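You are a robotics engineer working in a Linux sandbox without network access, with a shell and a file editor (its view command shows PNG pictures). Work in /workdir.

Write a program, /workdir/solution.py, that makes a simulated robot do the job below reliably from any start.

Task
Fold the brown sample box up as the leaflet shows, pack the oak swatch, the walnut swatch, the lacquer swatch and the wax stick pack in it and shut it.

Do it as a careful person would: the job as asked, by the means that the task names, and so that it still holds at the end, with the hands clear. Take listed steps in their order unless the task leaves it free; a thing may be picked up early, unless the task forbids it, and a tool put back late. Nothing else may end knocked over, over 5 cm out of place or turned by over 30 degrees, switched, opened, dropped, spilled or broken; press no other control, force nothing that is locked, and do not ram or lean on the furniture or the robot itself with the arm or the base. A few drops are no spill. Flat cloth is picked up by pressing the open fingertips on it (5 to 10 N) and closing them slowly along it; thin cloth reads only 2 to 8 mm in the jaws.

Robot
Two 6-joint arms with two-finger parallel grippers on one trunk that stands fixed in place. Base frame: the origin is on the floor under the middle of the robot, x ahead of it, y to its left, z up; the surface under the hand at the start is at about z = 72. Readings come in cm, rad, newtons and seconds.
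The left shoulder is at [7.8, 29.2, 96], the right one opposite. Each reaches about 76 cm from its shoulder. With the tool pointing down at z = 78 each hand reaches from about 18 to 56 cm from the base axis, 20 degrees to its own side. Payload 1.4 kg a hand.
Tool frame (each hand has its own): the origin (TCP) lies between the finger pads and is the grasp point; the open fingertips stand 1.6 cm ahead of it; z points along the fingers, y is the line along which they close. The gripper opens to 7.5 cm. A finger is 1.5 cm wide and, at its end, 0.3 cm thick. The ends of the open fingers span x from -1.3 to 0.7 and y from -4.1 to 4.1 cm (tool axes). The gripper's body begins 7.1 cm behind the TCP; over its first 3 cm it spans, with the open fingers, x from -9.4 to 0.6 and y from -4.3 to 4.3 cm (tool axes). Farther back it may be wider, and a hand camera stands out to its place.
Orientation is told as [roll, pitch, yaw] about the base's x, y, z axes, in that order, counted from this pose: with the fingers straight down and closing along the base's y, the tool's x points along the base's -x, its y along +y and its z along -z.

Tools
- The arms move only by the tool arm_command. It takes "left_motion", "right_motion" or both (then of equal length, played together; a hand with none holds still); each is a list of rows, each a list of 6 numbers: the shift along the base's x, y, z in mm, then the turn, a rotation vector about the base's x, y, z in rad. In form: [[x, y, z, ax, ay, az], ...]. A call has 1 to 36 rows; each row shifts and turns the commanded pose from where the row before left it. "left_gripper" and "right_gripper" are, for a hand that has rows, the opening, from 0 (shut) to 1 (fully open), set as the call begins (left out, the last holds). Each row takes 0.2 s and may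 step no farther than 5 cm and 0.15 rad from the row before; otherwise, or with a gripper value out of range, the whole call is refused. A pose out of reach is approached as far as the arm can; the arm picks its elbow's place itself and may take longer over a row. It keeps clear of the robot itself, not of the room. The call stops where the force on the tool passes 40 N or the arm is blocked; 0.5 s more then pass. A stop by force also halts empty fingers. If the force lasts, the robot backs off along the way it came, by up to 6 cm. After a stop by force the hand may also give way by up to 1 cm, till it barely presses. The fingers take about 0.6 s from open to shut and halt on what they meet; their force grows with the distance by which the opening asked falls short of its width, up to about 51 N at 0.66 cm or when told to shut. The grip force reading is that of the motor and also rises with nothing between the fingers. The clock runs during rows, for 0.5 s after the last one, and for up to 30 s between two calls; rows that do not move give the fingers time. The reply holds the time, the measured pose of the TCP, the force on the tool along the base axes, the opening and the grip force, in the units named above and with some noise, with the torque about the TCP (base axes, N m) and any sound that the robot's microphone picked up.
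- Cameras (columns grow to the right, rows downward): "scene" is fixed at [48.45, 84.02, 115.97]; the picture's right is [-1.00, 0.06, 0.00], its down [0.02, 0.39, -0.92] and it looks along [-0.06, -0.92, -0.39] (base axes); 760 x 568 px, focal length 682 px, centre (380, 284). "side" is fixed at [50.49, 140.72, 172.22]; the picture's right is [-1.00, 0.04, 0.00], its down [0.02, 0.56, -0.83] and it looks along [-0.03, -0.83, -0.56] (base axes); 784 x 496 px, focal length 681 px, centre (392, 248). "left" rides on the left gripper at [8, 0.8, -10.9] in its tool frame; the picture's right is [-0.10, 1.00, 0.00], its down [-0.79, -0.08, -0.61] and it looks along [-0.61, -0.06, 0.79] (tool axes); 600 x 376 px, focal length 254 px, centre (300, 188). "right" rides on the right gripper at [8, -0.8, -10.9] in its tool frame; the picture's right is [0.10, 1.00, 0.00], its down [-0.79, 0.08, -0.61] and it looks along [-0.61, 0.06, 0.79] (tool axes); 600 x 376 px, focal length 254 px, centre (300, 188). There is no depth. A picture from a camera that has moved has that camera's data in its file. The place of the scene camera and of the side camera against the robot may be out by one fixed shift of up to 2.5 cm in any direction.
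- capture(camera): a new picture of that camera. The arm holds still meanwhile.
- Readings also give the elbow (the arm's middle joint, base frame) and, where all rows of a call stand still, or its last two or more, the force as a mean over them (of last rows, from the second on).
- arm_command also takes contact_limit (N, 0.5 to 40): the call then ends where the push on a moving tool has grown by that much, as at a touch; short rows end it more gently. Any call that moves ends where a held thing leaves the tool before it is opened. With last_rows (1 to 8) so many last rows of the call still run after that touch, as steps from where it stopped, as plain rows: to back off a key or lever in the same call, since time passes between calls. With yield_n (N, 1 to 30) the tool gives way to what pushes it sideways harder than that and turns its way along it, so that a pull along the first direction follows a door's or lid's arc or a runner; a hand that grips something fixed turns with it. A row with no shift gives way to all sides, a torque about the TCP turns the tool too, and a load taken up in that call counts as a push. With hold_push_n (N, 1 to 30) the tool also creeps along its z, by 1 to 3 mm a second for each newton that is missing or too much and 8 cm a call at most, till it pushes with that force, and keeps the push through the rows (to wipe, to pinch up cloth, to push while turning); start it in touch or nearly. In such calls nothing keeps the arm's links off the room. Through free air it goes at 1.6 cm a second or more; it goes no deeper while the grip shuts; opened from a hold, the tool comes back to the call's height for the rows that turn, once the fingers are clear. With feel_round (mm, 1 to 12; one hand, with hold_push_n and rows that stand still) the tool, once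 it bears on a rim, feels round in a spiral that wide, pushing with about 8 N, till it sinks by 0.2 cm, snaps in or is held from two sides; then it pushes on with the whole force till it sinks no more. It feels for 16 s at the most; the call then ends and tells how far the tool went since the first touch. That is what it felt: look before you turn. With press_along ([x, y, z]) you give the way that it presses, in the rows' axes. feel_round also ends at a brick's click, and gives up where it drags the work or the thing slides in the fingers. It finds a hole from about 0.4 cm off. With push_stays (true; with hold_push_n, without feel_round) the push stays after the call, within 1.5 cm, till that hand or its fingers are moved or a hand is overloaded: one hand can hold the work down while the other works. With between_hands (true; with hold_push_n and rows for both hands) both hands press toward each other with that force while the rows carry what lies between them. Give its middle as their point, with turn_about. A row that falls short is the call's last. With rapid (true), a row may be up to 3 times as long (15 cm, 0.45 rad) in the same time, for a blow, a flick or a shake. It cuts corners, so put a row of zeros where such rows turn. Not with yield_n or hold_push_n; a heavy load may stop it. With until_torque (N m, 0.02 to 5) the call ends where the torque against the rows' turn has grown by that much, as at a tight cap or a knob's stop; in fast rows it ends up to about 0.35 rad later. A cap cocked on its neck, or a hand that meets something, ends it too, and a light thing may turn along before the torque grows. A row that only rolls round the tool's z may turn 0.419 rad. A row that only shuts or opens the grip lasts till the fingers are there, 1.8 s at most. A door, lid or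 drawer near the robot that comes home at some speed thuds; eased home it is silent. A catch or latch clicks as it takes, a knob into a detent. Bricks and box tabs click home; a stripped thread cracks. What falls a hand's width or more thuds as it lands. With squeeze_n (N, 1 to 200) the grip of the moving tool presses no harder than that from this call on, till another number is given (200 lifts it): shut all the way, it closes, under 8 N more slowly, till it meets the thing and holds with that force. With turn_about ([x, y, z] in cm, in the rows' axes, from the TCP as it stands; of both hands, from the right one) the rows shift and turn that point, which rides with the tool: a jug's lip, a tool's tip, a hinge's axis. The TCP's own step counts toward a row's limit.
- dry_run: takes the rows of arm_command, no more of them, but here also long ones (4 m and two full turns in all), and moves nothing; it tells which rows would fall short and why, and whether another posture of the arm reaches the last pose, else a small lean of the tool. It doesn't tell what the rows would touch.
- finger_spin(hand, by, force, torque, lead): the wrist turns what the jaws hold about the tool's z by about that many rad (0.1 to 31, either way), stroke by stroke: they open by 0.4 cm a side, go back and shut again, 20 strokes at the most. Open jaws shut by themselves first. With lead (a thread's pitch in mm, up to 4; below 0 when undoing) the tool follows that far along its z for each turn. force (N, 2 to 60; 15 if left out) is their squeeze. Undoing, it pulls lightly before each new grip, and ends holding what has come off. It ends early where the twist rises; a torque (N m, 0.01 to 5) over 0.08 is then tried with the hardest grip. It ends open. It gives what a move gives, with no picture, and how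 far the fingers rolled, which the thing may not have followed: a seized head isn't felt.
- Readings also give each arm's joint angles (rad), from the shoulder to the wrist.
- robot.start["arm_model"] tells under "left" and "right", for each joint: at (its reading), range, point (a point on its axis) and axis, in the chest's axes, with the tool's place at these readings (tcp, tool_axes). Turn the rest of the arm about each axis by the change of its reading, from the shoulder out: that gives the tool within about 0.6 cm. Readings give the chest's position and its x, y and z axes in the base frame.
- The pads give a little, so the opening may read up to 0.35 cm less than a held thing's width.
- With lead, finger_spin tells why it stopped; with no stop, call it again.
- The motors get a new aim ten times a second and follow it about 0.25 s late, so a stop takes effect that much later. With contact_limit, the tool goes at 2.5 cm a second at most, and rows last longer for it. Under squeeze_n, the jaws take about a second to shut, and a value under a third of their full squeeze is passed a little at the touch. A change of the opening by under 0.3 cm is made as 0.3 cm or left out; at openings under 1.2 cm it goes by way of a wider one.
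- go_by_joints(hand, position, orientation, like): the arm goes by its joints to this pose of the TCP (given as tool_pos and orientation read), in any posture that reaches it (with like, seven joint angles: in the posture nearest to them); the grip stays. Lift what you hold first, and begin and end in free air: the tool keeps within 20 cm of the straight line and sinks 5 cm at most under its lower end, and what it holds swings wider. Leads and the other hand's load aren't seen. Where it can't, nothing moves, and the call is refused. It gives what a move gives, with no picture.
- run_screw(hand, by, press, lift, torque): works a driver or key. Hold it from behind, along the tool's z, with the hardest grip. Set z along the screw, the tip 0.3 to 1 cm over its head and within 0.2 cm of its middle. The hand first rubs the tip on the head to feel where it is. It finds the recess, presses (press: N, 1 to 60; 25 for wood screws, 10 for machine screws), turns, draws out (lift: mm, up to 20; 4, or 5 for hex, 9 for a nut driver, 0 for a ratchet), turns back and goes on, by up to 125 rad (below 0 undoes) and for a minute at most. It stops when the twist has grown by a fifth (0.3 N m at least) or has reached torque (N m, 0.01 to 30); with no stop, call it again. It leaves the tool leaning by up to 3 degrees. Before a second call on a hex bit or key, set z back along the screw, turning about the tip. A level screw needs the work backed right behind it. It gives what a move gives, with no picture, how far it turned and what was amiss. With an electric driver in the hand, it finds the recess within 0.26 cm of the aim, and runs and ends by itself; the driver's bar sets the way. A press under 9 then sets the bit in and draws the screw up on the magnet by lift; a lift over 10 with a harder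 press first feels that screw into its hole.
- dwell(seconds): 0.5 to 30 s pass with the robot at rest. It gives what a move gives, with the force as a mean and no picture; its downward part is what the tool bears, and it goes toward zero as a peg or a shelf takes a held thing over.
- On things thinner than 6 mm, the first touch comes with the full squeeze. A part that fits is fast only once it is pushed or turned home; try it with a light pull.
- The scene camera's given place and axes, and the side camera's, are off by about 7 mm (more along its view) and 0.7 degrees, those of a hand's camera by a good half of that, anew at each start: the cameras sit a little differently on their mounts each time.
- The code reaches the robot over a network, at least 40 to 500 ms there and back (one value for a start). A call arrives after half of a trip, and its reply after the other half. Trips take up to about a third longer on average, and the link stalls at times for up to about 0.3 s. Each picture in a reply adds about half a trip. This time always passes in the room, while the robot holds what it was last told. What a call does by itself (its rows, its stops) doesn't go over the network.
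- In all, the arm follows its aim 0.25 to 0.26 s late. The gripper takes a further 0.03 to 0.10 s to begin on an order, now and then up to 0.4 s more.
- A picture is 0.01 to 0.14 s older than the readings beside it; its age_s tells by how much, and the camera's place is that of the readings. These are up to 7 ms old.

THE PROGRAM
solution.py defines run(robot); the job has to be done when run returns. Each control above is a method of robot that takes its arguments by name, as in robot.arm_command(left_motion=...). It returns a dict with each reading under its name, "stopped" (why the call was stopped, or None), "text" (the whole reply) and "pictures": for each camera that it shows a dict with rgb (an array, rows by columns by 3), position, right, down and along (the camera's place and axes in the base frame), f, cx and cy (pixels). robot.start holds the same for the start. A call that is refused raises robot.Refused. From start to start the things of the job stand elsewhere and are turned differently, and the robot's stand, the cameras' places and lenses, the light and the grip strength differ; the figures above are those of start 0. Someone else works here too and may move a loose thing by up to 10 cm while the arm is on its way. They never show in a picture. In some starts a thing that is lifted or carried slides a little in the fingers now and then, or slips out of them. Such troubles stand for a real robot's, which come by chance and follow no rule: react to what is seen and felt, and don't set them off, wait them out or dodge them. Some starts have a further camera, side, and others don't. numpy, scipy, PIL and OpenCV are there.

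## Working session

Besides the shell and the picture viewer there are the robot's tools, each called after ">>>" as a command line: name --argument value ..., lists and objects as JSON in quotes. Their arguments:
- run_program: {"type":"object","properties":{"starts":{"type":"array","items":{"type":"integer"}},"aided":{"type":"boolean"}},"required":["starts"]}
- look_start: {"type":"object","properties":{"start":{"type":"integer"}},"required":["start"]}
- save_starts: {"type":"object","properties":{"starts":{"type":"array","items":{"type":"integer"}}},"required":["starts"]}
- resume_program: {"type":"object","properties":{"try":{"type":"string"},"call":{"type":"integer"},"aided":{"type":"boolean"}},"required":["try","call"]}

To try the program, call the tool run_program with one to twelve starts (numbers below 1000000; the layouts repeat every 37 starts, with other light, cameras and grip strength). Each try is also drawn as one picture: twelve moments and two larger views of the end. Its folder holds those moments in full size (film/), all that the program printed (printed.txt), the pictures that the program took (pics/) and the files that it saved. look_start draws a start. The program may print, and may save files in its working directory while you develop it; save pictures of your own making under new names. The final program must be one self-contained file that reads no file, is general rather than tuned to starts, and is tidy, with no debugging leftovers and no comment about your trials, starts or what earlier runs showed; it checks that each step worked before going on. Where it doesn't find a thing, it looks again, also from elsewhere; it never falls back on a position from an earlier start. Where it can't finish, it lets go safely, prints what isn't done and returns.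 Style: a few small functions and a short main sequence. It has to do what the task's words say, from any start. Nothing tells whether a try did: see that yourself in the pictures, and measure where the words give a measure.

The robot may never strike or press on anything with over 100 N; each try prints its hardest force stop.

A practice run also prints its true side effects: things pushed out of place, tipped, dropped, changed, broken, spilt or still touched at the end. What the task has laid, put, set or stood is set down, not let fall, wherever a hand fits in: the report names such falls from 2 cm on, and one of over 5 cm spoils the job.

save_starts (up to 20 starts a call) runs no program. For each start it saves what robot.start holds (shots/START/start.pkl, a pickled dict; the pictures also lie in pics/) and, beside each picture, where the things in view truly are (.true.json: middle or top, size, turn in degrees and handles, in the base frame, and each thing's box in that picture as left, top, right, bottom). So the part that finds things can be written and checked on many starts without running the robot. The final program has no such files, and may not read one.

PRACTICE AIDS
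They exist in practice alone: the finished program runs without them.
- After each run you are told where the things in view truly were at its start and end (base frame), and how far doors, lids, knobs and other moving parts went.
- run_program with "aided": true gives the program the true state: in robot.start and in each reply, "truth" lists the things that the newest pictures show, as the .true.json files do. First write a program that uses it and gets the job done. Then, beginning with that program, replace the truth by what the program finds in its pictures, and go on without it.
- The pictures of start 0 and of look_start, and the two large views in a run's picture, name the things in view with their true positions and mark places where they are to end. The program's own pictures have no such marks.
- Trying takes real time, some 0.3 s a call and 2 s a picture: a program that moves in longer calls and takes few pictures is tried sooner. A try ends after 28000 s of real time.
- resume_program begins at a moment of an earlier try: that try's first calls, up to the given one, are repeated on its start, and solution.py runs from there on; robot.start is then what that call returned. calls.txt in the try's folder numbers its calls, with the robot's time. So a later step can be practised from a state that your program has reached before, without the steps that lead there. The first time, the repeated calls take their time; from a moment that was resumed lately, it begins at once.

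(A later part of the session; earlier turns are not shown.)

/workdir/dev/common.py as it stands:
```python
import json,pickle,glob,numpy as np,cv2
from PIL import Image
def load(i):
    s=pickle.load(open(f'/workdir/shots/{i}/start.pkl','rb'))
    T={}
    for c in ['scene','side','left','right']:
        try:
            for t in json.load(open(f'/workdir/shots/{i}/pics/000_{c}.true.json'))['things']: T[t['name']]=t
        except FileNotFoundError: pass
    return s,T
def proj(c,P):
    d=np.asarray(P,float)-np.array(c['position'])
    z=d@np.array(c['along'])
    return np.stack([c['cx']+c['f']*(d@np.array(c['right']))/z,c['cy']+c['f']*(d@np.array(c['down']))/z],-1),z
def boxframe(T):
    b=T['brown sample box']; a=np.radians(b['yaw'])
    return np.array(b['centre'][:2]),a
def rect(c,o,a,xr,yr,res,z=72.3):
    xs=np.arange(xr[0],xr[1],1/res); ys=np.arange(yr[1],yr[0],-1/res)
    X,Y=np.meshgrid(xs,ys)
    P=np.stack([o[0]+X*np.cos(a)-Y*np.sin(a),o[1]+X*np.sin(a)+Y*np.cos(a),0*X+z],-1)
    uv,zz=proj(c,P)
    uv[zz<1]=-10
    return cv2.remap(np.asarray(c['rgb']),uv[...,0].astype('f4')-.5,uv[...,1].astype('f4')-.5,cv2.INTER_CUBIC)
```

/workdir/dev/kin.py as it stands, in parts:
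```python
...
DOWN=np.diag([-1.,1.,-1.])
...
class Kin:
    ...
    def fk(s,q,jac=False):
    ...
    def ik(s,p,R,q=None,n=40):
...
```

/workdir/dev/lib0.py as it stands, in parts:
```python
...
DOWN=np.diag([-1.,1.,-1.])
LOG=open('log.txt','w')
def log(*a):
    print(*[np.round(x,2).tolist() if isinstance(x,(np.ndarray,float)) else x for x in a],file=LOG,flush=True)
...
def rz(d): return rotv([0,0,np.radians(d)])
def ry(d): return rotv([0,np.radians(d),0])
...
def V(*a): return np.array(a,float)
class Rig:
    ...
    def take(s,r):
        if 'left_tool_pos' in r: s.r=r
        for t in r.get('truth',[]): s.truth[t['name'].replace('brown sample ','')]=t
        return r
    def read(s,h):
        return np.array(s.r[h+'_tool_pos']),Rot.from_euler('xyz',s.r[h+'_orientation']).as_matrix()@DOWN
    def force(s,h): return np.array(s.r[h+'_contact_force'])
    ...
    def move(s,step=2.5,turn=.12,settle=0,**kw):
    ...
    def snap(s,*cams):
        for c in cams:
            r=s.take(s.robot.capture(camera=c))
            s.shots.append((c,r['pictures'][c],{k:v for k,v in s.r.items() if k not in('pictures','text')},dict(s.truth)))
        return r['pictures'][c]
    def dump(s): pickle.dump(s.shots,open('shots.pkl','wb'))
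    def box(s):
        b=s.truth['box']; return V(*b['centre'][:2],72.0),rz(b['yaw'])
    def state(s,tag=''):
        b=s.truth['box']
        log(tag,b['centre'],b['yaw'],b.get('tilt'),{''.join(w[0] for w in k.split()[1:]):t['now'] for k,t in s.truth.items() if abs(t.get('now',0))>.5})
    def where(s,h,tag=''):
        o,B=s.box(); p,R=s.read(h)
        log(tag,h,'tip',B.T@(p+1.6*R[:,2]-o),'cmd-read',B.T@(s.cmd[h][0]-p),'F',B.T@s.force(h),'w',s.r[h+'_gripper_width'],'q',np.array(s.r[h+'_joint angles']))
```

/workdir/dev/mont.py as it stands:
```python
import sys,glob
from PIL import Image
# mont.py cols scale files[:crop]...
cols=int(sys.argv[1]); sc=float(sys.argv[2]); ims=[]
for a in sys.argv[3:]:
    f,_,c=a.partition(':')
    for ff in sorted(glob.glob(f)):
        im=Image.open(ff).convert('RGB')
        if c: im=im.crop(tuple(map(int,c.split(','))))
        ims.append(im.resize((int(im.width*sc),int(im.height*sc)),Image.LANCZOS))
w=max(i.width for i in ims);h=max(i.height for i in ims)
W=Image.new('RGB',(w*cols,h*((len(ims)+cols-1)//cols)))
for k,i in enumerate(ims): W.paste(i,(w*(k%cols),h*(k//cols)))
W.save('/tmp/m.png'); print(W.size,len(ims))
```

>>> run_program --starts '[0]'

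```text
start 0: the program ran to its end; ended at 19 s after 13 calls; force stops 0; side effects: none; picture: runs/004_start0/film.png
truly, at the start (base frame, cm): brown sample box middle [30.3, -16.4, 72.1], turned -151.0 degrees; oak swatch middle [46.5, 10.3, 72.9], turned -82.0 degrees; brown sample box inside top [30.4, -16.5, 72.3], turned -151.0 degrees; walnut swatch middle [52.3, 24.5, 72.9], turned 78.0 degrees; lacquer swatch middle [55.9, 7.0, 72.9], turned -88.0 degrees; wax stick pack middle [33.9, 9.0, 72.9], turned 120.0 degrees; brown sample box front wall middle [25.5, -7.6, 72.1], turned to -0.0 degrees (shut 90.0, open 0.0); brown sample box wall top middle [24.2, -5.2, 72.1], turned to -0.0 degrees (shut 90.0, open 0.0); brown sample box inner wall middle [22.9, -2.9, 72.1], turned to 0.0 degrees (shut 90.0, open 0.0); brown sample box right front ear middle [15.7, -12.6, 72.1], turned to -0.0 degrees (shut 90.0, open 0.0); brown sample box left front ear middle [35.0, -2.1, 72.1], turned to -0.0 degrees (shut 90.0, open 0.0); brown sample box right side middle [20.6, -21.6, 72.1], turned to 0.0 degrees (shut 90.0, open 0.0); brown sample box left side middle [39.9, -11.1, 72.1], turned to 0.0 degrees (shut 90.0, open 0.0); brown sample box back wall middle [35.1, -25.2, 72.1], turned to -0.0 degrees (shut 90.0, open 0.0); brown sample box right back ear middle [25.4, -30.4, 72.1], turned to 0.0 degrees (shut 90.0, open 0.0); brown sample box left back ear middle [44.7, -19.9, 72.1], turned to 0.0 degrees (shut 90.0, open 0.0)
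truly, at the end (base frame, cm): brown sample box middle [30.3, -16.4, 72.1], turned -151.0 degrees; oak swatch middle [46.5, 10.3, 72.9], turned -82.0 degrees; brown sample box inside top [30.4, -16.5, 72.3], turned -151.0 degrees; walnut swatch middle [52.3, 24.5, 72.9], turned 78.0 degrees; lacquer swatch middle [55.9, 7.0, 72.9], turned -88.0 degrees; wax stick pack middle [33.9, 9.0, 72.9], turned 120.0 degrees; brown sample box left front ear middle [35.0, -2.1, 72.1], turned to -0.0 degrees (shut 90.0, open 0.0); brown sample box front wall middle [25.5, -7.6, 72.1], turned to -0.0 degrees (shut 90.0, open 0.0); brown sample box left side middle [39.9, -11.1, 72.1], turned to 0.0 degrees (shut 90.0, open 0.0); brown sample box wall top middle [24.2, -5.2, 72.1], turned to -0.0 degrees (shut 90.0, open 0.0); brown sample box inner wall middle [22.9, -2.9, 72.1], turned to 0.0 degrees (shut 90.0, open 0.0); brown sample box left back ear middle [44.7, -19.9, 72.1], turned to 0.0 degrees (shut 90.0, open 0.0); brown sample box back wall middle [35.1, -25.2, 72.1], turned to -0.0 degrees (shut 90.0, open 0.0); brown sample box right front ear middle [15.7, -12.6, 72.1], turned to -0.0 degrees (shut 90.0, open 0.0); brown sample box right side middle [20.6, -21.6, 72.1], turned to 0.0 degrees (shut 90.0, open 0.0); brown sample box right back ear middle [25.4, -30.4, 72.1], turned to 0.0 degrees (shut 90.0, open 0.0)
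truly, parts that move: brown sample box front wall turns from 90 (shut) to 0 (open) degrees: -0 at the start, -0 to -0 on the way, -0 at the end; brown sample box wall top turns from 90 (shut) to 0 (open) degrees: -0 at the start, -0 to -0 on the way, -0 at the end; brown sample box inner wall turns from 90 (shut) to 0 (open) degrees: 0 at the start, 0 to 0 on the way, 0 at the end; brown sample box right front ear turns from 90 (shut) to 0 (open) degrees: -0 at the start, -0 to -0 on the way, -0 at the end; brown sample box left front ear turns from 90 (shut) to 0 (open) degrees: -0 at the start, -0 to -0 on the way, -0 at the end; brown sample box right side turns from 90 (shut) to 0 (open) degrees: 0 at the start, 0 to 0 on the way, 0 at the end; brown sample box left side turns from 90 (shut) to 0 (open) degrees: 0 at the start, 0 to 0 on the way, 0 at the end; brown sample box back wall turns from 90 (shut) to 0 (open) degrees: -0 at the start, -0 to -0 on the way, -0 at the end
```

```bash
cd /workdir; ls runs/004_start0 runs/004_start0/pics | tr '\n' ' '; python3 dev/mont.py 4 1.6 'runs/004_start0/pics/0[01][1-9]_scene.png:290,0,590,230' 'runs/004_start0/pics/0[01][1-9]_left.png:130,0,430,230'
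```

```text
runs/004_start0: calls.txt film film.png log.txt pics printed.txt shots.pkl solution.py  runs/004_start0/pics: 000_left.json 000_left.png 000_right.json 000_right.png 000_scene.json 000_scene.png 000_side.json 000_side.png 004_scene.json 004_scene.png 005_left.json 005_left.png 007_scene.json 007_scene.png 008_left.json 008_left.png 011_scene.json 011_scene.png 012_left.json 012_left.png 014_scene.json 014_scene.png 015_left.json 015_left.png (1920, 736) 8
```

View /tmp/m.png

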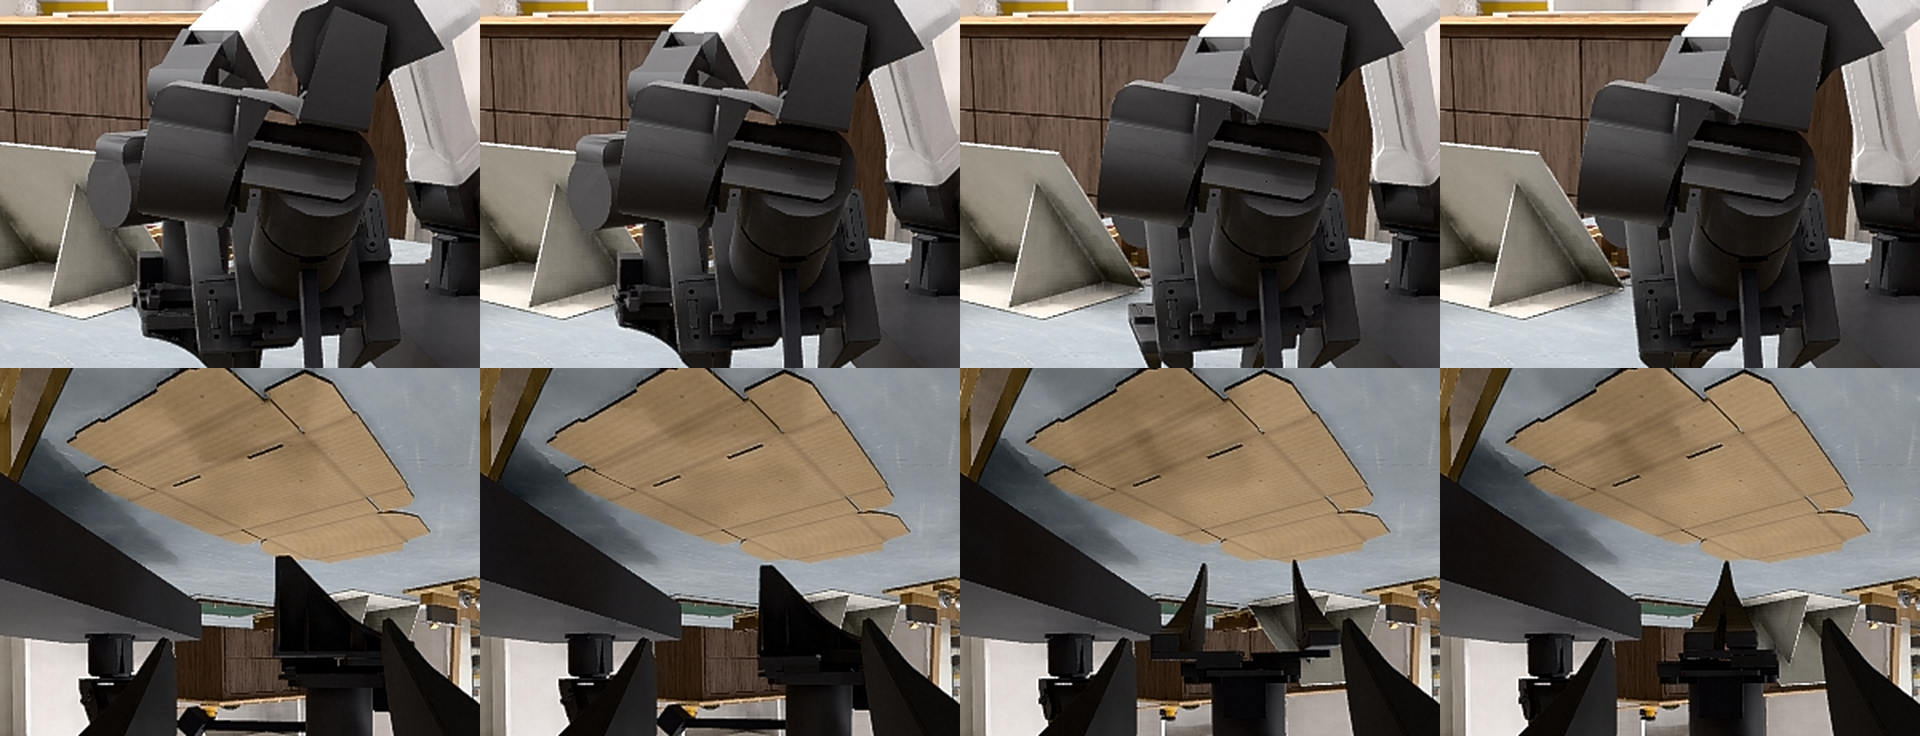

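```bash
cd /workdir; cat > /tmp/a.py <<'E'
import sys; sys.path.insert(0,'dev')
from common import *
from kin import *
S=pickle.load(open('runs/004_start0/shots.pkl','rb'))
ims=[]
for k,ax in ((3,0),(5,1),(7,1)):
    c,pic,r,_=S[k]
    p=np.array(r['right_tool_pos']);R=Rot.from_euler('xyz',r['right_orientation']).as_matrix()@DOWN
    res=22
    U,Z=np.meshgrid(np.arange(-13,13,1/res),np.arange(-16,6,1/res))
    P=p+U[...,None]*R[:,ax]+Z[...,None]*R[:,2]
    uv,_=proj(pic,P)
    im=cv2.remap(pic['rgb'],uv[...,0].astype('f4')-.5,uv[...,1].astype('f4')-.5,cv2.INTER_CUBIC)
    im=(255*(im/255.)**.5).astype('u1')
    for u in range(-12,13):
        for z in range(-15,6): cv2.circle(im,((u+13)*res,(z+16)*res),2 if u%5==0 and z%5==0 else 1,(255,0,0) if u and z else (0,255,0),-1)
    ims.append(im)
Image.fromarray(np.hstack(ims)).save('/tmp/m.png')
E
python3 /tmp/a.py
```

```text
(no output)
```

View /tmp/m.png

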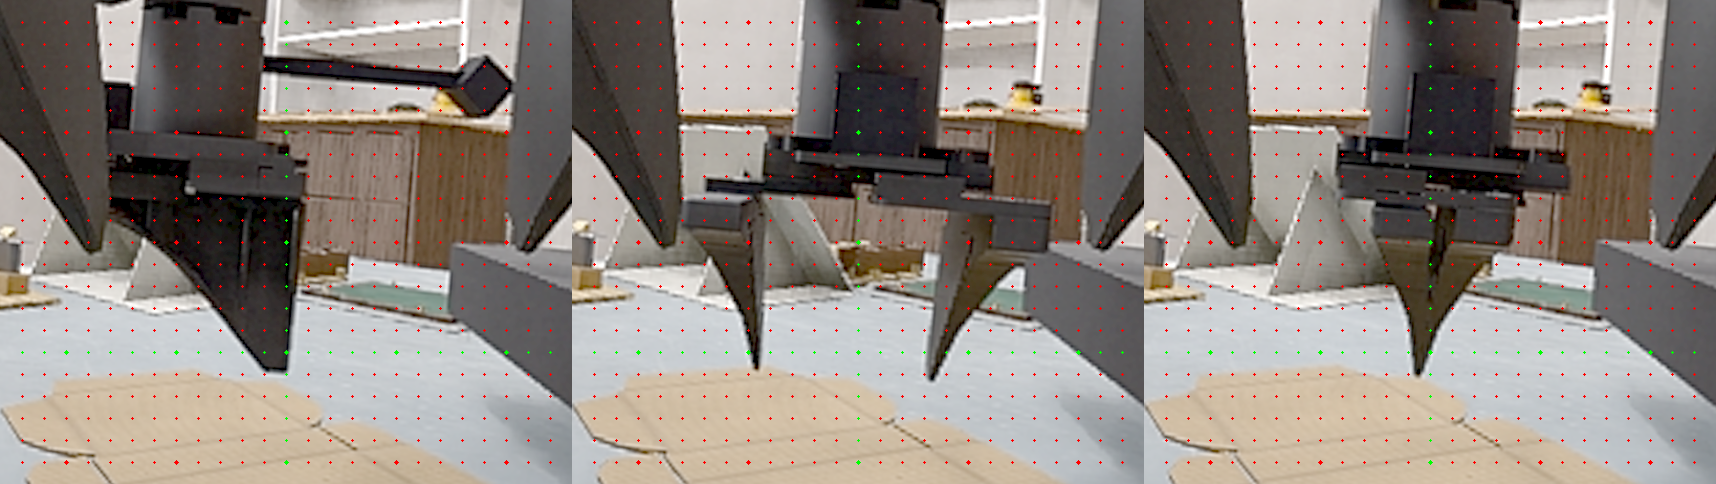

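```bash
cd /workdir
cat > dev/e2.py <<'E'
def tool(lean_dir,lean,xdir):
    """fingers point down, leaning toward lean_dir(deg); camera side toward xdir(deg)"""
    return rz(lean_dir)@ry(-lean)@rz(-lean_dir)@rz(xdir+180)@DOWN
def run(robot):
    g=Rig(robot); o,B=g.box(); yaw=g.truth['box']['yaw']
    def at(x,y,z,R): return (o+B@V(x,y,z)-1.6*R[:,2],R)
    RL=tool(-50,30,130)
    RR=tool(yaw+180,30,yaw)
    g.move(left=[at(-2,-2,8,RL),at(-2,-2,2,RL)],right=[at(15,0,15,RR),at(15,0,2,RR)],left_gripper=0,right_gripper=0,settle=2)
    g.where('left');g.where('right'); g.snap('right')
    g.move(left=[at(-2,-2,-1,RL)],step=.3,contact_limit=4); g.where('left','touch')
    for i in range(3):
        g.move(left=[(g.cmd['left'][0]-V(0,0,.3),None)],settle=3); g.where('left','press')
    g.move(right=[at(15,0,-1,RR)],step=.3,contact_limit=3); g.where('right','touch')
    z0=(g.read('right')[0]+1.6*RR[:,2])[2]-72
    g.snap('right')
    for x in (14.2,13.8,13.4,13.0):
        g.move(right=[at(x,0,z0,RR)],settle=2); g.where('right'); g.state()
    g.snap('right','scene')
    for a in (10,20,40,60):
        g.move(right=[at(8.65+4.2*np.cos(np.radians(a)),0,z0+4.2*np.sin(np.radians(a)),RR)],step=.5,settle=2); g.where('right'); g.state(a)
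    g.snap('right','scene')
    for a in (60,75,90,105,120,135):
        P=lambda a: at(8.65+.6*np.sin(np.radians(a))+3.6*np.cos(np.radians(a)),0,z0+3.6*np.sin(np.radians(a))-.6*np.cos(np.radians(a)),RR)
        g.move(right=[P(a-10),P(a)],step=.5,settle=2); g.where('right'); g.state(a)
        g.move(right=[P(a-20),P(a-40),P(40)],step=1,settle=2); g.state('  back')
    g.take(robot.dwell(seconds=10)); g.state('10s')
    g.take(robot.dwell(seconds=30)); g.state('40s')
    g.snap('right','scene')
    g.dump()
E
cat dev/lib0.py dev/e2.py > solution.py
```

```text
(no output)
```

>>> run_program --starts '[18]' --aided true

```text
start 18: the program ran to its end; ended at 109 s after 36 calls; force stops 0; side effects: none; picture: runs/005_start18/film.png
truly, at the start (base frame, cm): brown sample box middle [37.6, -3.4, 72.1], turned -148.0 degrees; oak swatch middle [53.1, 14.7, 72.9], turned -69.0 degrees; brown sample box inside top [37.7, -3.6, 72.3], turned -148.0 degrees; walnut swatch middle [68.5, 11.1, 72.9], turned 131.0 degrees; lacquer swatch middle [60.2, 1.2, 72.9], turned 14.0 degrees; wax stick pack middle [62.6, 22.3, 72.9], turned 113.0 degrees; brown sample box right side middle [28.3, -9.3, 72.1], turned to 0.0 degrees (shut 90.0, open 0.0); brown sample box right back ear middle [33.6, -17.7, 72.1], turned to 0.0 degrees (shut 90.0, open 0.0); brown sample box back wall middle [42.9, -11.9, 72.1], turned to -0.0 degrees (shut 90.0, open 0.0); brown sample box right front ear middle [22.8, -0.6, 72.1], turned to -0.0 degrees (shut 90.0, open 0.0); brown sample box front wall middle [32.3, 5.1, 72.1], turned to -0.0 degrees (shut 90.0, open 0.0); brown sample box left front ear middle [41.5, 11.1, 72.1], turned to -0.0 degrees (shut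 90.0, open 0.0); brown sample box wall top middle [30.8, 7.3, 72.1], turned to -0.0 degrees (shut 90.0, open 0.0); brown sample box right lid wing middle [39.7, -25.5, 72.1], turned to 0.0 degrees (shut 90.0, open 0.0); brown sample box lid middle [48.0, -20.0, 72.1], turned to 0.0 degrees (shut 90.0, open 0.0); brown sample box left side middle [46.9, 2.4, 72.1], turned to 0.0 degrees (shut 90.0, open 0.0)
truly, at the end (base frame, cm): brown sample box middle [37.6, -3.4, 72.1], turned -148.0 degrees; oak swatch middle [53.1, 14.7, 72.9], turned -69.0 degrees; brown sample box inside top [37.7, -3.6, 72.3], turned -148.0 degrees; walnut swatch middle [68.5, 11.1, 72.9], turned 131.0 degrees; lacquer swatch middle [60.2, 1.2, 72.9], turned 14.0 degrees; wax stick pack middle [62.6, 22.3, 72.9], turned 113.0 degrees; brown sample box front wall middle [32.3, 5.1, 72.1], turned to -0.0 degrees (shut 90.0, open 0.0); brown sample box left front ear middle [41.5, 11.1, 72.1], turned to -0.0 degrees (shut 90.0, open 0.0); brown sample box wall top middle [30.8, 7.3, 72.1], turned to -0.0 degrees (shut 90.0, open 0.0); brown sample box left side middle [46.9, 2.4, 72.1], turned to 0.0 degrees (shut 90.0, open 0.0); brown sample box inner wall middle [29.4, 9.6, 72.1], turned to -0.0 degrees (shut 90.0, open 0.0); brown sample box right front ear middle [22.8, -0.6, 72.1], turned to -0.0 degrees (shut 90.0, open 0.0); brown sample box right side middle [28.3, -9.3, 72.1], turned to 0.0 degrees (shut 90.0, open 0.0); brown sample box back wall middle [42.9, -11.9, 72.1], turned to -0.0 degrees (shut 90.0, open 0.0); brown sample box left back ear middle [52.2, -6.0, 72.1], turned to 0.0 degrees (shut 90.0, open 0.0); brown sample box right back ear middle [33.6, -17.7, 72.1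], turned to 0.0 degrees (shut 90.0, open 0.0)
truly, parts that move: brown sample box right side turns from 90 (shut) to 0 (open) degrees: 0 at the start, 0 to 0 on the way, 0 at the end; brown sample box right back ear turns from 90 (shut) to 0 (open) degrees: 0 at the start, 0 to 0 on the way, 0 at the end; brown sample box back wall turns from 90 (shut) to 0 (open) degrees: -0 at the start, -0 to -0 on the way, -0 at the end; brown sample box right front ear turns from 90 (shut) to 0 (open) degrees: -0 at the start, -0 to -0 on the way, -0 at the end; brown sample box front wall turns from 90 (shut) to 0 (open) degrees: -0 at the start, -0 to -0 on the way, -0 at the end; brown sample box left front ear turns from 90 (shut) to 0 (open) degrees: -0 at the start, -0 to -0 on the way, -0 at the end; brown sample box wall top turns from 90 (shut) to 0 (open) degrees: -0 at the start, -0 to -0 on the way, -0 at the end; brown sample box right lid wing turns from 90 (shut) to 0 (open) degrees: 0 at the start, 0 to 0 on the way, 0 at the end
```

```bash
cd /workdir; cat > dev/last <<'E'
#!/bin/bash
ls -d /workdir/runs/* | tail -1
E
chmod +x dev/last; R=$(dev/last); sed 's/, /,/g' $R/log.txt | sed 's/ q .*//'; python3 dev/mont.py 4 .7 "$R/pics/0??_right.png" "$R/pics/0??_scene.png:100,100,700,476"
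```

```text
 left tip [-3.51,-3.86,9.08] cmd-read [1.49,1.8,-7.11] F [1.09,-2.22,-0.1] w 0.0
 right tip [14.93,0.06,8.1] cmd-read [0.06,-0.07,-6.09] F [0.4,-0.49,0.7] w 0.0
touch left tip [-3.5,-3.82,6.32] cmd-read [1.48,1.77,-7.34] F [0.4,0.46,-0.8] w 0.0
press left tip [-3.51,-3.79,6.01] cmd-read [1.48,1.74,-7.33] F [0.24,-0.74,-1.1] w 0.0
press left tip [-3.57,-3.78,5.74] cmd-read [1.55,1.72,-7.36] F [0.2,-0.24,0.2] w 0.0
press left tip [-3.51,-3.86,5.39] cmd-read [1.49,1.81,-7.32] F [-0.01,0.36,0.1] w 0.0
touch right tip [14.96,-0.0,8.04] cmd-read [0.04,-0.01,-9.03] F [-0.35,0.57,0.1] w 0.0
 right tip [14.26,-0.04,16.79] cmd-read [-0.06,0.04,-8.76] F [0.36,-0.93,-0.9] w 0.0
 [37.6,-3.4,72.1] -148.0 0 {}
 right tip [13.99,-0.03,16.91] cmd-read [-0.19,0.03,-8.88] F [1.97,-1.0,0.2] w 0.0
 [37.6,-3.4,72.1] -148.0 0 {}
 right tip [13.68,-0.01,16.91] cmd-read [-0.27,0.01,-8.88] F [-0.33,-0.15,-0.3] w 0.0
 [37.6,-3.4,72.1] -148.0 0 {}
 right tip [13.31,0.17,16.85] cmd-read [-0.3,-0.16,-8.82] F [0.24,-0.74,-0.1] w 0.0
 [37.6,-3.4,72.1] -148.0 0 {}
 right tip [12.83,0.01,17.61] cmd-read [-0.05,-0.01,-8.84] F [-0.11,0.77,-0.7] w 0.0
10 [37.6,-3.4,72.1] -148.0 0 {}
 right tip [12.69,0.01,18.23] cmd-read [-0.09,-0.0,-8.75] F [0.45,-0.04,-0.6] w 0.0
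20 [37.6,-3.4,72.1] -148.0 0 {}
 right tip [11.91,0.05,19.59] cmd-read [-0.05,-0.05,-8.85] F [0.36,0.01,0.4] w 0.0
40 [37.6,-3.4,72.1] -148.0 0 {}
 right tip [10.74,0.12,20.6] cmd-read [0.0,-0.12,-8.92] F [-0.2,-0.7,-0.4] w 0.0
60 [37.6,-3.4,72.1] -148.0 0 {}
 right tip [11.04,0.08,19.78] cmd-read [-0.07,-0.08,-8.92] F [0.07,-0.64,0.9] w 0.0
60 [37.6,-3.4,72.1] -148.0 0 {}
  back [37.6,-3.4,72.1] -148.0 0 {}
 right tip [10.22,0.04,20.26] cmd-read [-0.06,-0.03,-8.9] F [1.09,0.61,-2.1] w 0.0
75 [37.6,-3.4,72.1] -148.0 0 {}
  back [37.6,-3.4,72.1] -148.0 0 {}
 right tip [9.2,0.06,20.58] cmd-read [0.04,-0.05,-8.94] F [0.85,0.41,0.0] w 0.0
90 [37.6,-3.4,72.1] -148.0 0 {}
  back [37.6,-3.4,72.1] -148.0 0 {}
 right tip [8.45,0.21,20.58] cmd-read [-0.16,-0.21,-8.91] F [1.11,-0.11,-0.7] w 0.0
105 [37.6,-3.4,72.1] -148.0 0 {}
  back [37.6,-3.4,72.1] -148.0 0 {}
 right tip [7.51,0.28,20.23] cmd-read [-0.14,-0.27,-8.78] F [0.95,-0.36,-1.0] w 0.0
120 [37.6,-3.4,72.1] -148.0 0 {}
  back [37.6,-3.4,72.1] -148.0 0 {}
 right tip [6.7,0.12,19.88] cmd-read [-0.17,-0.11,-8.88] F [-0.0,0.94,-0.2] w 0.0
135 [37.6,-3.4,72.1] -148.0 0 {}
  back [37.6,-3.4,72.1] -148.0 0 {}
10s [37.6,-3.4,72.1] -148.0 0 {}
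40s [37.6,-3.4,72.1] -148.0 0 {}
(1680, 789) 10
```

```bash
cd /workdir; R=$(dev/last); head -4 $R/calls.txt; head -2 $R/log.txt; python3 - <<'E'
import re
s=open('dev/lib0.py').read()
s=s.replace("""        if 'left_tool_pos' in r: s.r=r
""","""        if 'left_tool_pos' in r: s.r=r
        for l in r['text'].split('\\n'):
            if not l.startswith(('t:','left_','right_','chest','taken','left joints','right joints')): log('TXT',l)
""")
open('dev/lib0.py','w').write(s)
E
cat > /tmp/a.py <<'E'
import sys; sys.path.insert(0,'dev')
from common import *
from kin import *
exec(open('dev/lib0.py').read().replace("open('log.txt','w')","sys.stdout")); exec(open('dev/e2.py').read())
s,T=load(18); K=Kin(s,'left'); K2=Kin(s,'right')
o=V(37.6,-3.4,72);B=rz(-148)
def at(x,y,z,R): return (o+B@V(x,y,z)-1.6*R[:,2],R)
print(K.ik(*at(-2,-2,2,tool(-50,30,130))),K2.ik(*at(15,0,2,tool(32,30,-148))))
print(K.fk(K.ik(*at(-2,-2,2,tool(-50,30,130)))[0],True)[3].round(1))
print(K2.fk(K2.ik(*at(15,0,2,tool(32,30,-148)))[0],True)[3].round(1))
E
python3 /tmp/a.py; python3 dev/mont.py 2 1 "$R/pics/00[0-9]_right.png" "$R/pics/01?_scene.png:100,100,700,476"
```

```text
1 3.0 s arm_command
2 3.5 s capture
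3 6.9 s arm_command
4 8.6 s arm_command
 left tip [-3.51, -3.86, 9.08] cmd-read [1.49, 1.8, -7.11] F [1.09, -2.22, -0.1] w 0.0 q [0.7, 0.48, 0.0, 1.91, 0.28, 1.51, -0.08]
 right tip [14.93, 0.06, 8.1] cmd-read [0.06, -0.07, -6.09] F [0.4, -0.49, 0.7] w 0.0 q [0.82, -0.08, 0.0, 2.68, 0.04, 1.7, 0.24]
(array([ 0.74471301,  0.66383102,  1.96401171, -0.00628168,  1.50683717,
       -0.11092437]), np.float64(0.001782614773406076)) (array([ 0.83388841,  0.22984307,  2.75326185, -0.34866188,  1.70720474,
        0.24001932]), np.float64(5.675541961226684e-05))
[[  6.   30.   91.9]
 [  7.5  28.6  96. ]
 [ 19.4  17.6 116.8]
 [ 32.1   5.9  98.4]
 [ 37.4   1.1  93.9]
 [ 36.    2.1  88.9]]
[[  6.  -30.   91.9]
 [  7.3 -28.5  96. ]
 [ 11.4 -24.1 121.7]
 [ 18.  -16.8  98.5]
 [ 22.7 -11.6  93.9]
 [ 21.9 -13.2  88.9]]
(1200, 752) 3
```

View /tmp/m.png

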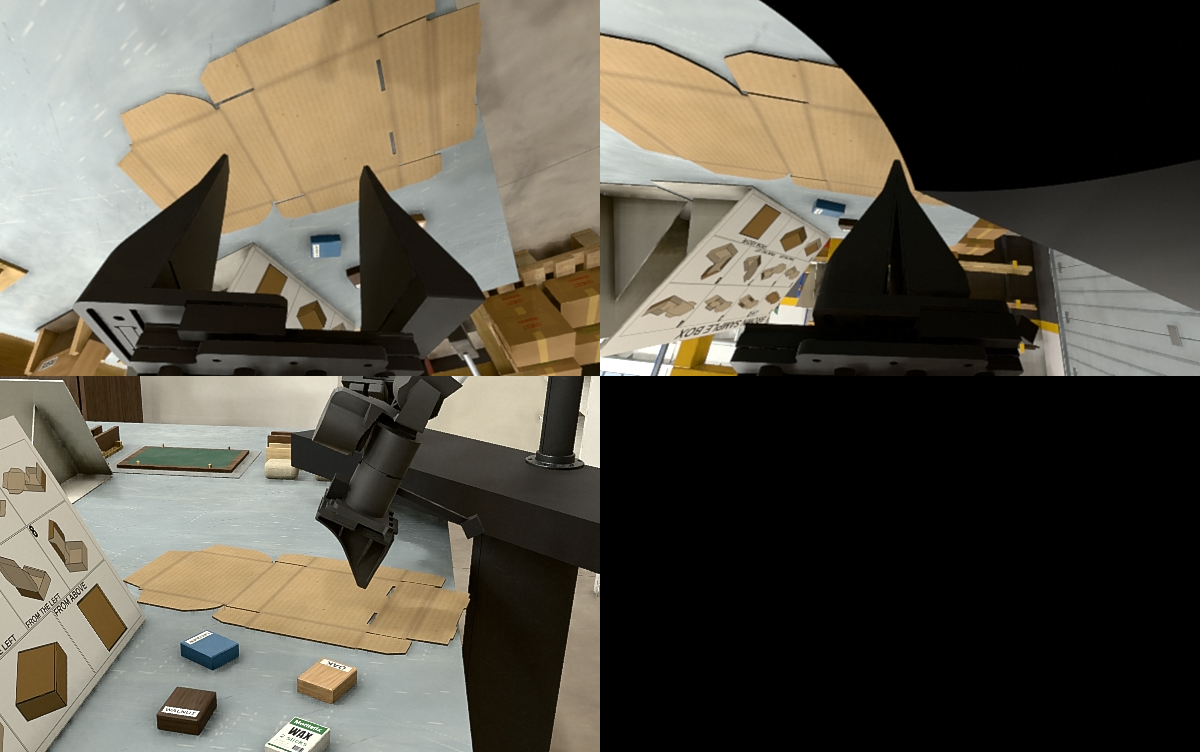

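```bash
cd /workdir; cat > /tmp/a.py <<'E'
import sys; sys.path.insert(0,'dev')
from common import *
import itertools
ims=[]
for i,cn in ((0,'side'),(14,'scene'),(7,'scene'),(34,'scene')):
    s,T=load(i); c=s['pictures'][cn]; im=(255*(c['rgb']/255.)**.6).astype('u1')
    lo=np.array([-7,-38,81.]);hi=np.array([13,38,87.])
    C=np.array([[ (lo,hi)[a][0],(lo,hi)[b][1],(lo,hi)[d][2]] for a,b,d in itertools.product((0,1),repeat=3)])
    for a in range(8):
        for b in (1,2,4):
            if not a&b:
                P=np.linspace(C[a],C[a|b],40); uv,z=proj(c,P)
                for k in range(39):
                    if z[k]>5 and z[k+1]>5: cv2.line(im,tuple(uv[k].astype(int)),tuple(uv[k+1].astype(int)),(0,255,0),1)
    ims.append(cv2.resize(im,(684,511)))
Image.fromarray(np.vstack([np.hstack(ims[:2]),np.hstack(ims[2:])])).save('/tmp/m.png')
E
python3 /tmp/a.py
```

```text
(no output)
```

View /tmp/m.png

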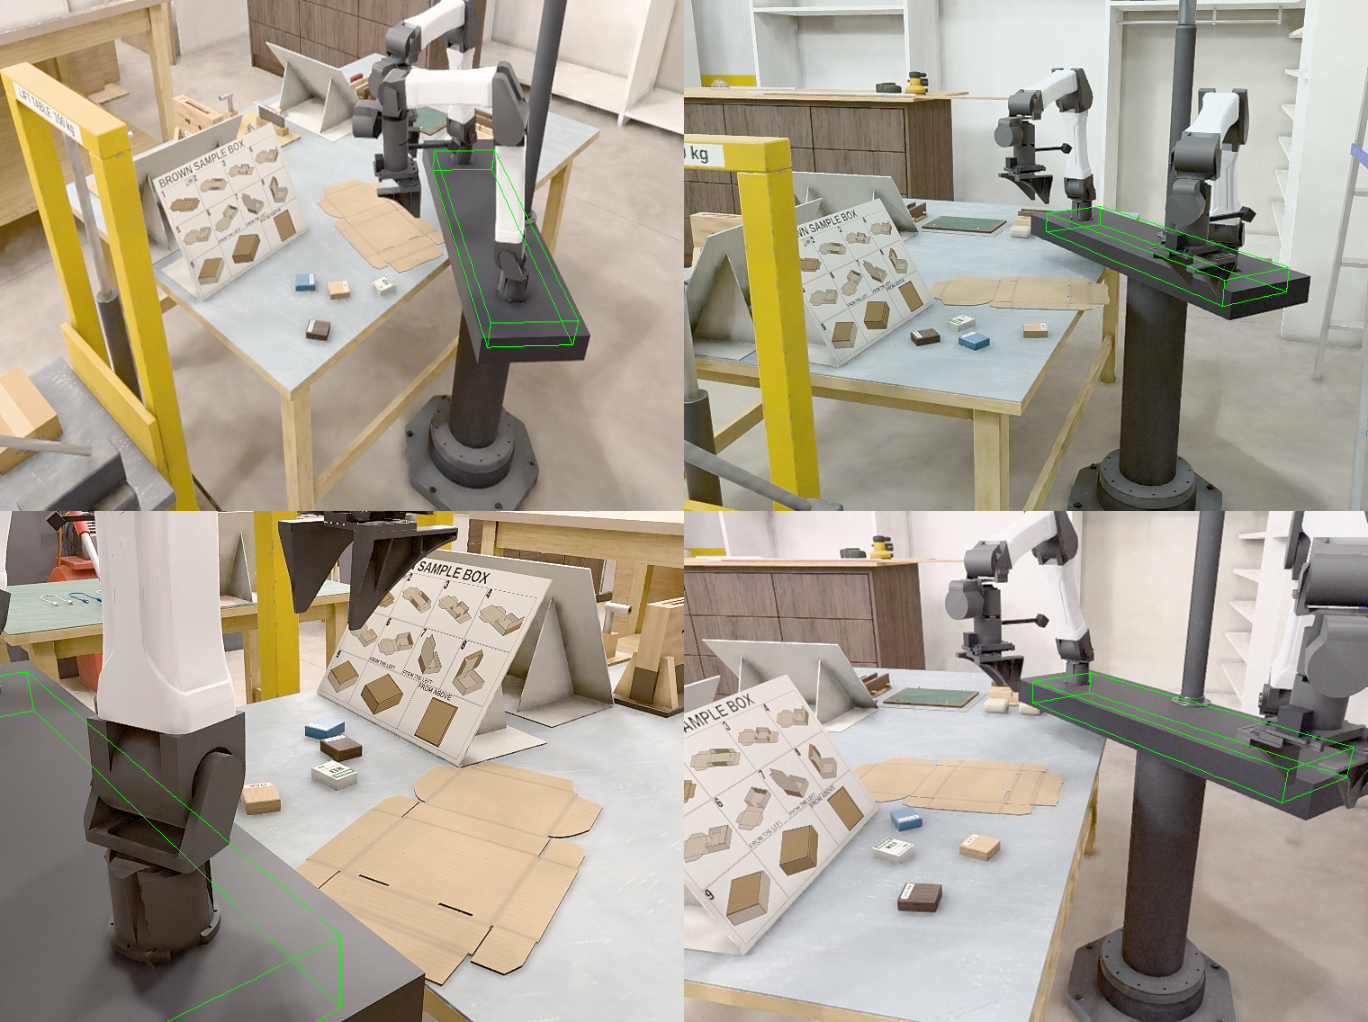

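```bash
cd /workdir
python3 - <<'E'
s=open('dev/e2.py').read()
s=s.replace("RL=tool(-50,30,130)","RL=tool(-45,35,135)").replace("at(-2,-2,","at(-2,-3,")
open('dev/e2.py','w').write(s)
E
cat dev/lib0.py dev/e2.py > solution.py
```

```text
(no output)
```

>>> run_program --starts '[34]' --aided true

```text
start 34: the program ran to its end; ended at 102 s after 36 calls; force stops 0; side effects: samples is still touched; picture: runs/006_start34/film.png
truly, at the start (base frame, cm): brown sample box middle [45.2, -12.7, 72.1], turned -132.0 degrees; oak swatch middle [58.6, 12.5, 72.9], turned 31.0 degrees; brown sample box inside top [45.3, -12.8, 72.3], turned -132.0 degrees; walnut swatch middle [72.6, 20.4, 72.9], turned 53.0 degrees; lacquer swatch middle [65.1, -4.2, 72.9], turned 175.0 degrees; wax stick pack middle [71.1, 5.6, 72.9], turned -149.0 degrees; brown sample box right front ear middle [30.2, -13.9, 72.1], turned to -0.0 degrees (shut 90.0, open 0.0); brown sample box right side middle [37.8, -20.8, 72.1], turned to 0.0 degrees (shut 90.0, open 0.0); brown sample box front wall middle [37.8, -5.9, 72.1], turned to -0.0 degrees (shut 90.0, open 0.0); brown sample box wall top middle [35.8, -4.1, 72.1], turned to -0.0 degrees (shut 90.0, open 0.0); brown sample box inner wall middle [33.9, -2.4, 72.1], turned to 0.0 degrees (shut 90.0, open 0.0); brown sample box right back ear middle [45.2, -27.5, 72.1], turned to 0.0 degrees (shut 90.0, open 0.0); brown sample box back wall middle [52.6, -19.5, 72.1], turned to -0.0 degrees (shut 90.0, open 0.0); brown sample box left front ear middle [45.1, 2.3, 72.1], turned to -0.0 degrees (shut 90.0, open 0.0); brown sample box left side middle [52.6, -4.6, 72.1], turned to 0.0 degrees (shut 90.0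, open 0.0); brown sample box left back ear middle [60.0, -11.3, 72.1], turned to 0.0 degrees (shut 90.0, open 0.0)
truly, at the end (base frame, cm): brown sample box middle [45.3, -12.8, 72.2], turned -132.0 degrees; oak swatch middle [58.6, 12.5, 72.9], turned 31.0 degrees; brown sample box inside top [45.4, -12.9, 72.3], turned -132.0 degrees; walnut swatch middle [72.6, 20.4, 72.9], turned 53.0 degrees; lacquer swatch middle [65.1, -4.2, 72.9], turned 175.0 degrees; wax stick pack middle [71.1, 5.6, 72.9], turned -149.0 degrees; brown sample box right side middle [37.8, -20.9, 72.1], turned to -0.0 degrees (shut 90.0, open 0.0); brown sample box front wall middle [37.9, -6.0, 72.1], turned to -0.0 degrees (shut 90.0, open 0.0); brown sample box left side middle [52.7, -4.6, 72.1], turned to -0.0 degrees (shut 90.0, open 0.0); brown sample box wall top middle [35.9, -4.2, 72.1], turned to -0.0 degrees (shut 90.0, open 0.0); brown sample box left front ear middle [45.1, 2.3, 72.1], turned to 0.0 degrees (shut 90.0, open 0.0); brown sample box right front ear middle [30.3, -14.0, 72.1], turned to 0.0 degrees (shut 90.0, open 0.0); brown sample box right back ear middle [45.2, -27.6, 72.1], turned to -0.0 degrees (shut 90.0, open 0.0); brown sample box inner wall middle [33.9, -2.4, 72.1], turned to 0.0 degrees (shut 90.0, open 0.0); brown sample box back wall middle [52.7, -19.5, 72.1], turned to -0.0 degrees (shut 90.0, open 0.0); brown sample box left back ear middle [60.0, -11.4, 72.1], turned to -0.0 degrees (shut 90.0, open 0.0)
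truly, parts that move: brown sample box right front ear turns from 90 (shut) to 0 (open) degrees: -0 at the start, -0 to -0 on the way, 0 at the end; brown sample box right side turns from 90 (shut) to 0 (open) degrees: 0 at the start, 0 to 0 on the way, -0 at the end; brown sample box front wall turns from 90 (shut) to 0 (open) degrees: -0 at the start, -0 to -0 on the way, -0 at the end; brown sample box wall top turns from 90 (shut) to 0 (open) degrees: -0 at the start, -0 to -0 on the way, -0 at the end; brown sample box inner wall turns from 90 (shut) to 0 (open) degrees: 0 at the start, 0 to 0 on the way, 0 at the end; brown sample box right back ear turns from 90 (shut) to 0 (open) degrees: 0 at the start, 0 to 0 on the way, -0 at the end; brown sample box back wall turns from 90 (shut) to 0 (open) degrees: -0 at the start, -0 to -0 on the way, -0 at the end; brown sample box left front ear turns from 90 (shut) to 0 (open) degrees: -0 at the start, -0 to -0 on the way, 0 at the end
```

```bash
cd /workdir; R=$(dev/last); sed 's/, /,/g' $R/log.txt | sed 's/ q .*//'; python3 dev/mont.py 4 .7 "$R/pics/0??_right.png" "$R/pics/0??_scene.png:100,100,700,476"
```

```text
 left tip [-2.01,-2.78,2.53] cmd-read [0.01,-0.22,-0.53] F [0.07,-0.07,-0.1] w 0.0
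 right tip [15.01,0.03,2.12] cmd-read [-0.01,-0.02,-0.12] F [0.16,0.28,0.5] w 0.0
TXT stopped in row 8 (left hand): the force on the tool changed by as much as was asked; the commanded pose now lies on the row's line,as far along as the tool got
STOP stopped in row 8 (left hand): the force on the tool changed by as much as was asked; the commanded pose now lies on the row's line,as far along as the tool got
touch left tip [-2.11,-2.66,1.1] cmd-read [0.0,0.0,0.0] F [-0.14,1.35,0.4] w 0.0
press left tip [-2.05,-2.67,1.07] cmd-read [-0.06,0.0,-0.27] F [-0.27,0.3,0.2] w 0.0
press left tip [-2.03,-2.51,1.09] cmd-read [-0.08,-0.14,-0.58] F [0.56,1.17,0.8] w 0.0
press left tip [-2.04,-2.56,1.09] cmd-read [-0.07,-0.22,-0.87] F [0.19,0.98,0.9] w 0.0
TXT stopped in row 10 (right hand): the force on the tool changed by as much as was asked; the commanded pose now lies on the row's line,as far along as the tool got
STOP stopped in row 10 (right hand): the force on the tool changed by as much as was asked; the commanded pose now lies on the row's line,as far along as the tool got
touch right tip [14.91,-0.04,-0.01] cmd-read [0.0,0.0,0.0] F [-0.21,0.08,0.1] w 0.0
 right tip [14.8,-0.16,-0.0] cmd-read [-0.59,0.02,-0.01] F [0.97,-0.48,0.4] w 0.0
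 [45.3,-12.8,72.2] -132.0 0 {}
 right tip [14.75,-0.15,-0.01] cmd-read [-0.93,0.03,-0.01] F [4.5,-0.52,5.6] w 0.0
 [45.3,-12.8,72.2] -132.0 0 {}
 right tip [14.28,-0.12,-0.04] cmd-read [-0.85,-0.0,0.02] F [4.45,-0.16,5.4] w 0.0
 [45.3,-12.8,72.2] -132.0 0 {}
 right tip [14.27,-0.12,-0.04] cmd-read [-1.23,-0.01,0.01] F [3.73,-0.41,5.9] w 0.0
 [45.3,-12.8,72.2] -132.0 0 {}
 right tip [13.35,-0.08,0.39] cmd-read [-0.55,-0.05,0.32] F [-0.56,0.17,-0.3] w 0.0
10 [45.3,-12.8,72.2] -132.0 0 {}
 right tip [12.96,-0.11,1.14] cmd-read [-0.36,-0.02,0.29] F [0.37,0.33,-0.5] w 0.0
20 [45.3,-12.8,72.2] -132.0 0 {}
 right tip [12.12,-0.22,2.43] cmd-read [-0.25,0.08,0.26] F [0.62,-0.25,-0.5] w 0.0
40 [45.3,-12.8,72.2] -132.0 0 {}
 right tip [11.03,-0.33,3.31] cmd-read [-0.29,0.17,0.32] F [-0.28,0.16,-0.3] w 0.0
60 [45.3,-12.8,72.2] -132.0 0 {}
 right tip [11.28,-0.32,2.53] cmd-read [-0.31,0.17,0.28] F [0.1,-0.85,-1.0] w 0.0
60 [45.3,-12.8,72.2] -132.0 0 {}
  back [45.3,-12.8,72.2] -132.0 0 {}
 right tip [10.42,-0.29,3.05] cmd-read [-0.27,0.14,0.26] F [0.3,0.27,-0.6] w 0.0
75 [45.3,-12.8,72.2] -132.0 0 {}
  back [45.3,-12.8,72.2] -132.0 0 {}
 right tip [9.42,-0.27,3.48] cmd-read [-0.18,0.13,0.12] F [0.97,0.87,-0.5] w 0.0
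90 [45.3,-12.8,72.2] -132.0 0 {}
  back [45.3,-12.8,72.2] -132.0 0 {}
 right tip [8.36,-0.15,3.71] cmd-read [-0.08,0.01,-0.08] F [0.45,-0.8,0.6] w 0.0
105 [45.3,-12.8,72.2] -132.0 0 {}
  back [45.3,-12.8,72.2] -132.0 0 {}
 right tip [7.54,-0.16,3.45] cmd-read [-0.19,0.01,-0.03] F [0.72,0.25,0.2] w 0.0
120 [45.3,-12.8,72.2] -132.0 0 {}
  back [45.3,-12.8,72.2] -132.0 0 {}
 right tip [6.76,-0.16,2.9] cmd-read [-0.24,0.01,0.07] F [1.44,0.49,0.7] w 0.0
135 [45.3,-12.8,72.2] -132.0 0 {}
  back [45.3,-12.8,72.2] -132.0 0 {}
10s [45.3,-12.8,72.2] -132.0 0 {}
40s [45.3,-12.8,72.2] -132.0 0 {}
(1680, 789) 10
```

```bash
cd /workdir; R=$(dev/last); ls $R/pics | grep png | tr '\n' ' '; python3 dev/mont.py 3 1 "$R/pics/00[1-9]_right.png" "$R/pics/0[1-9]?_right.png"
```

```text
000_left.png 000_right.png 000_scene.png 000_side.png 003_right.png 010_right.png 016_right.png 017_scene.png 023_right.png 024_scene.png 046_right.png 047_scene.png (1800, 752) 5
```

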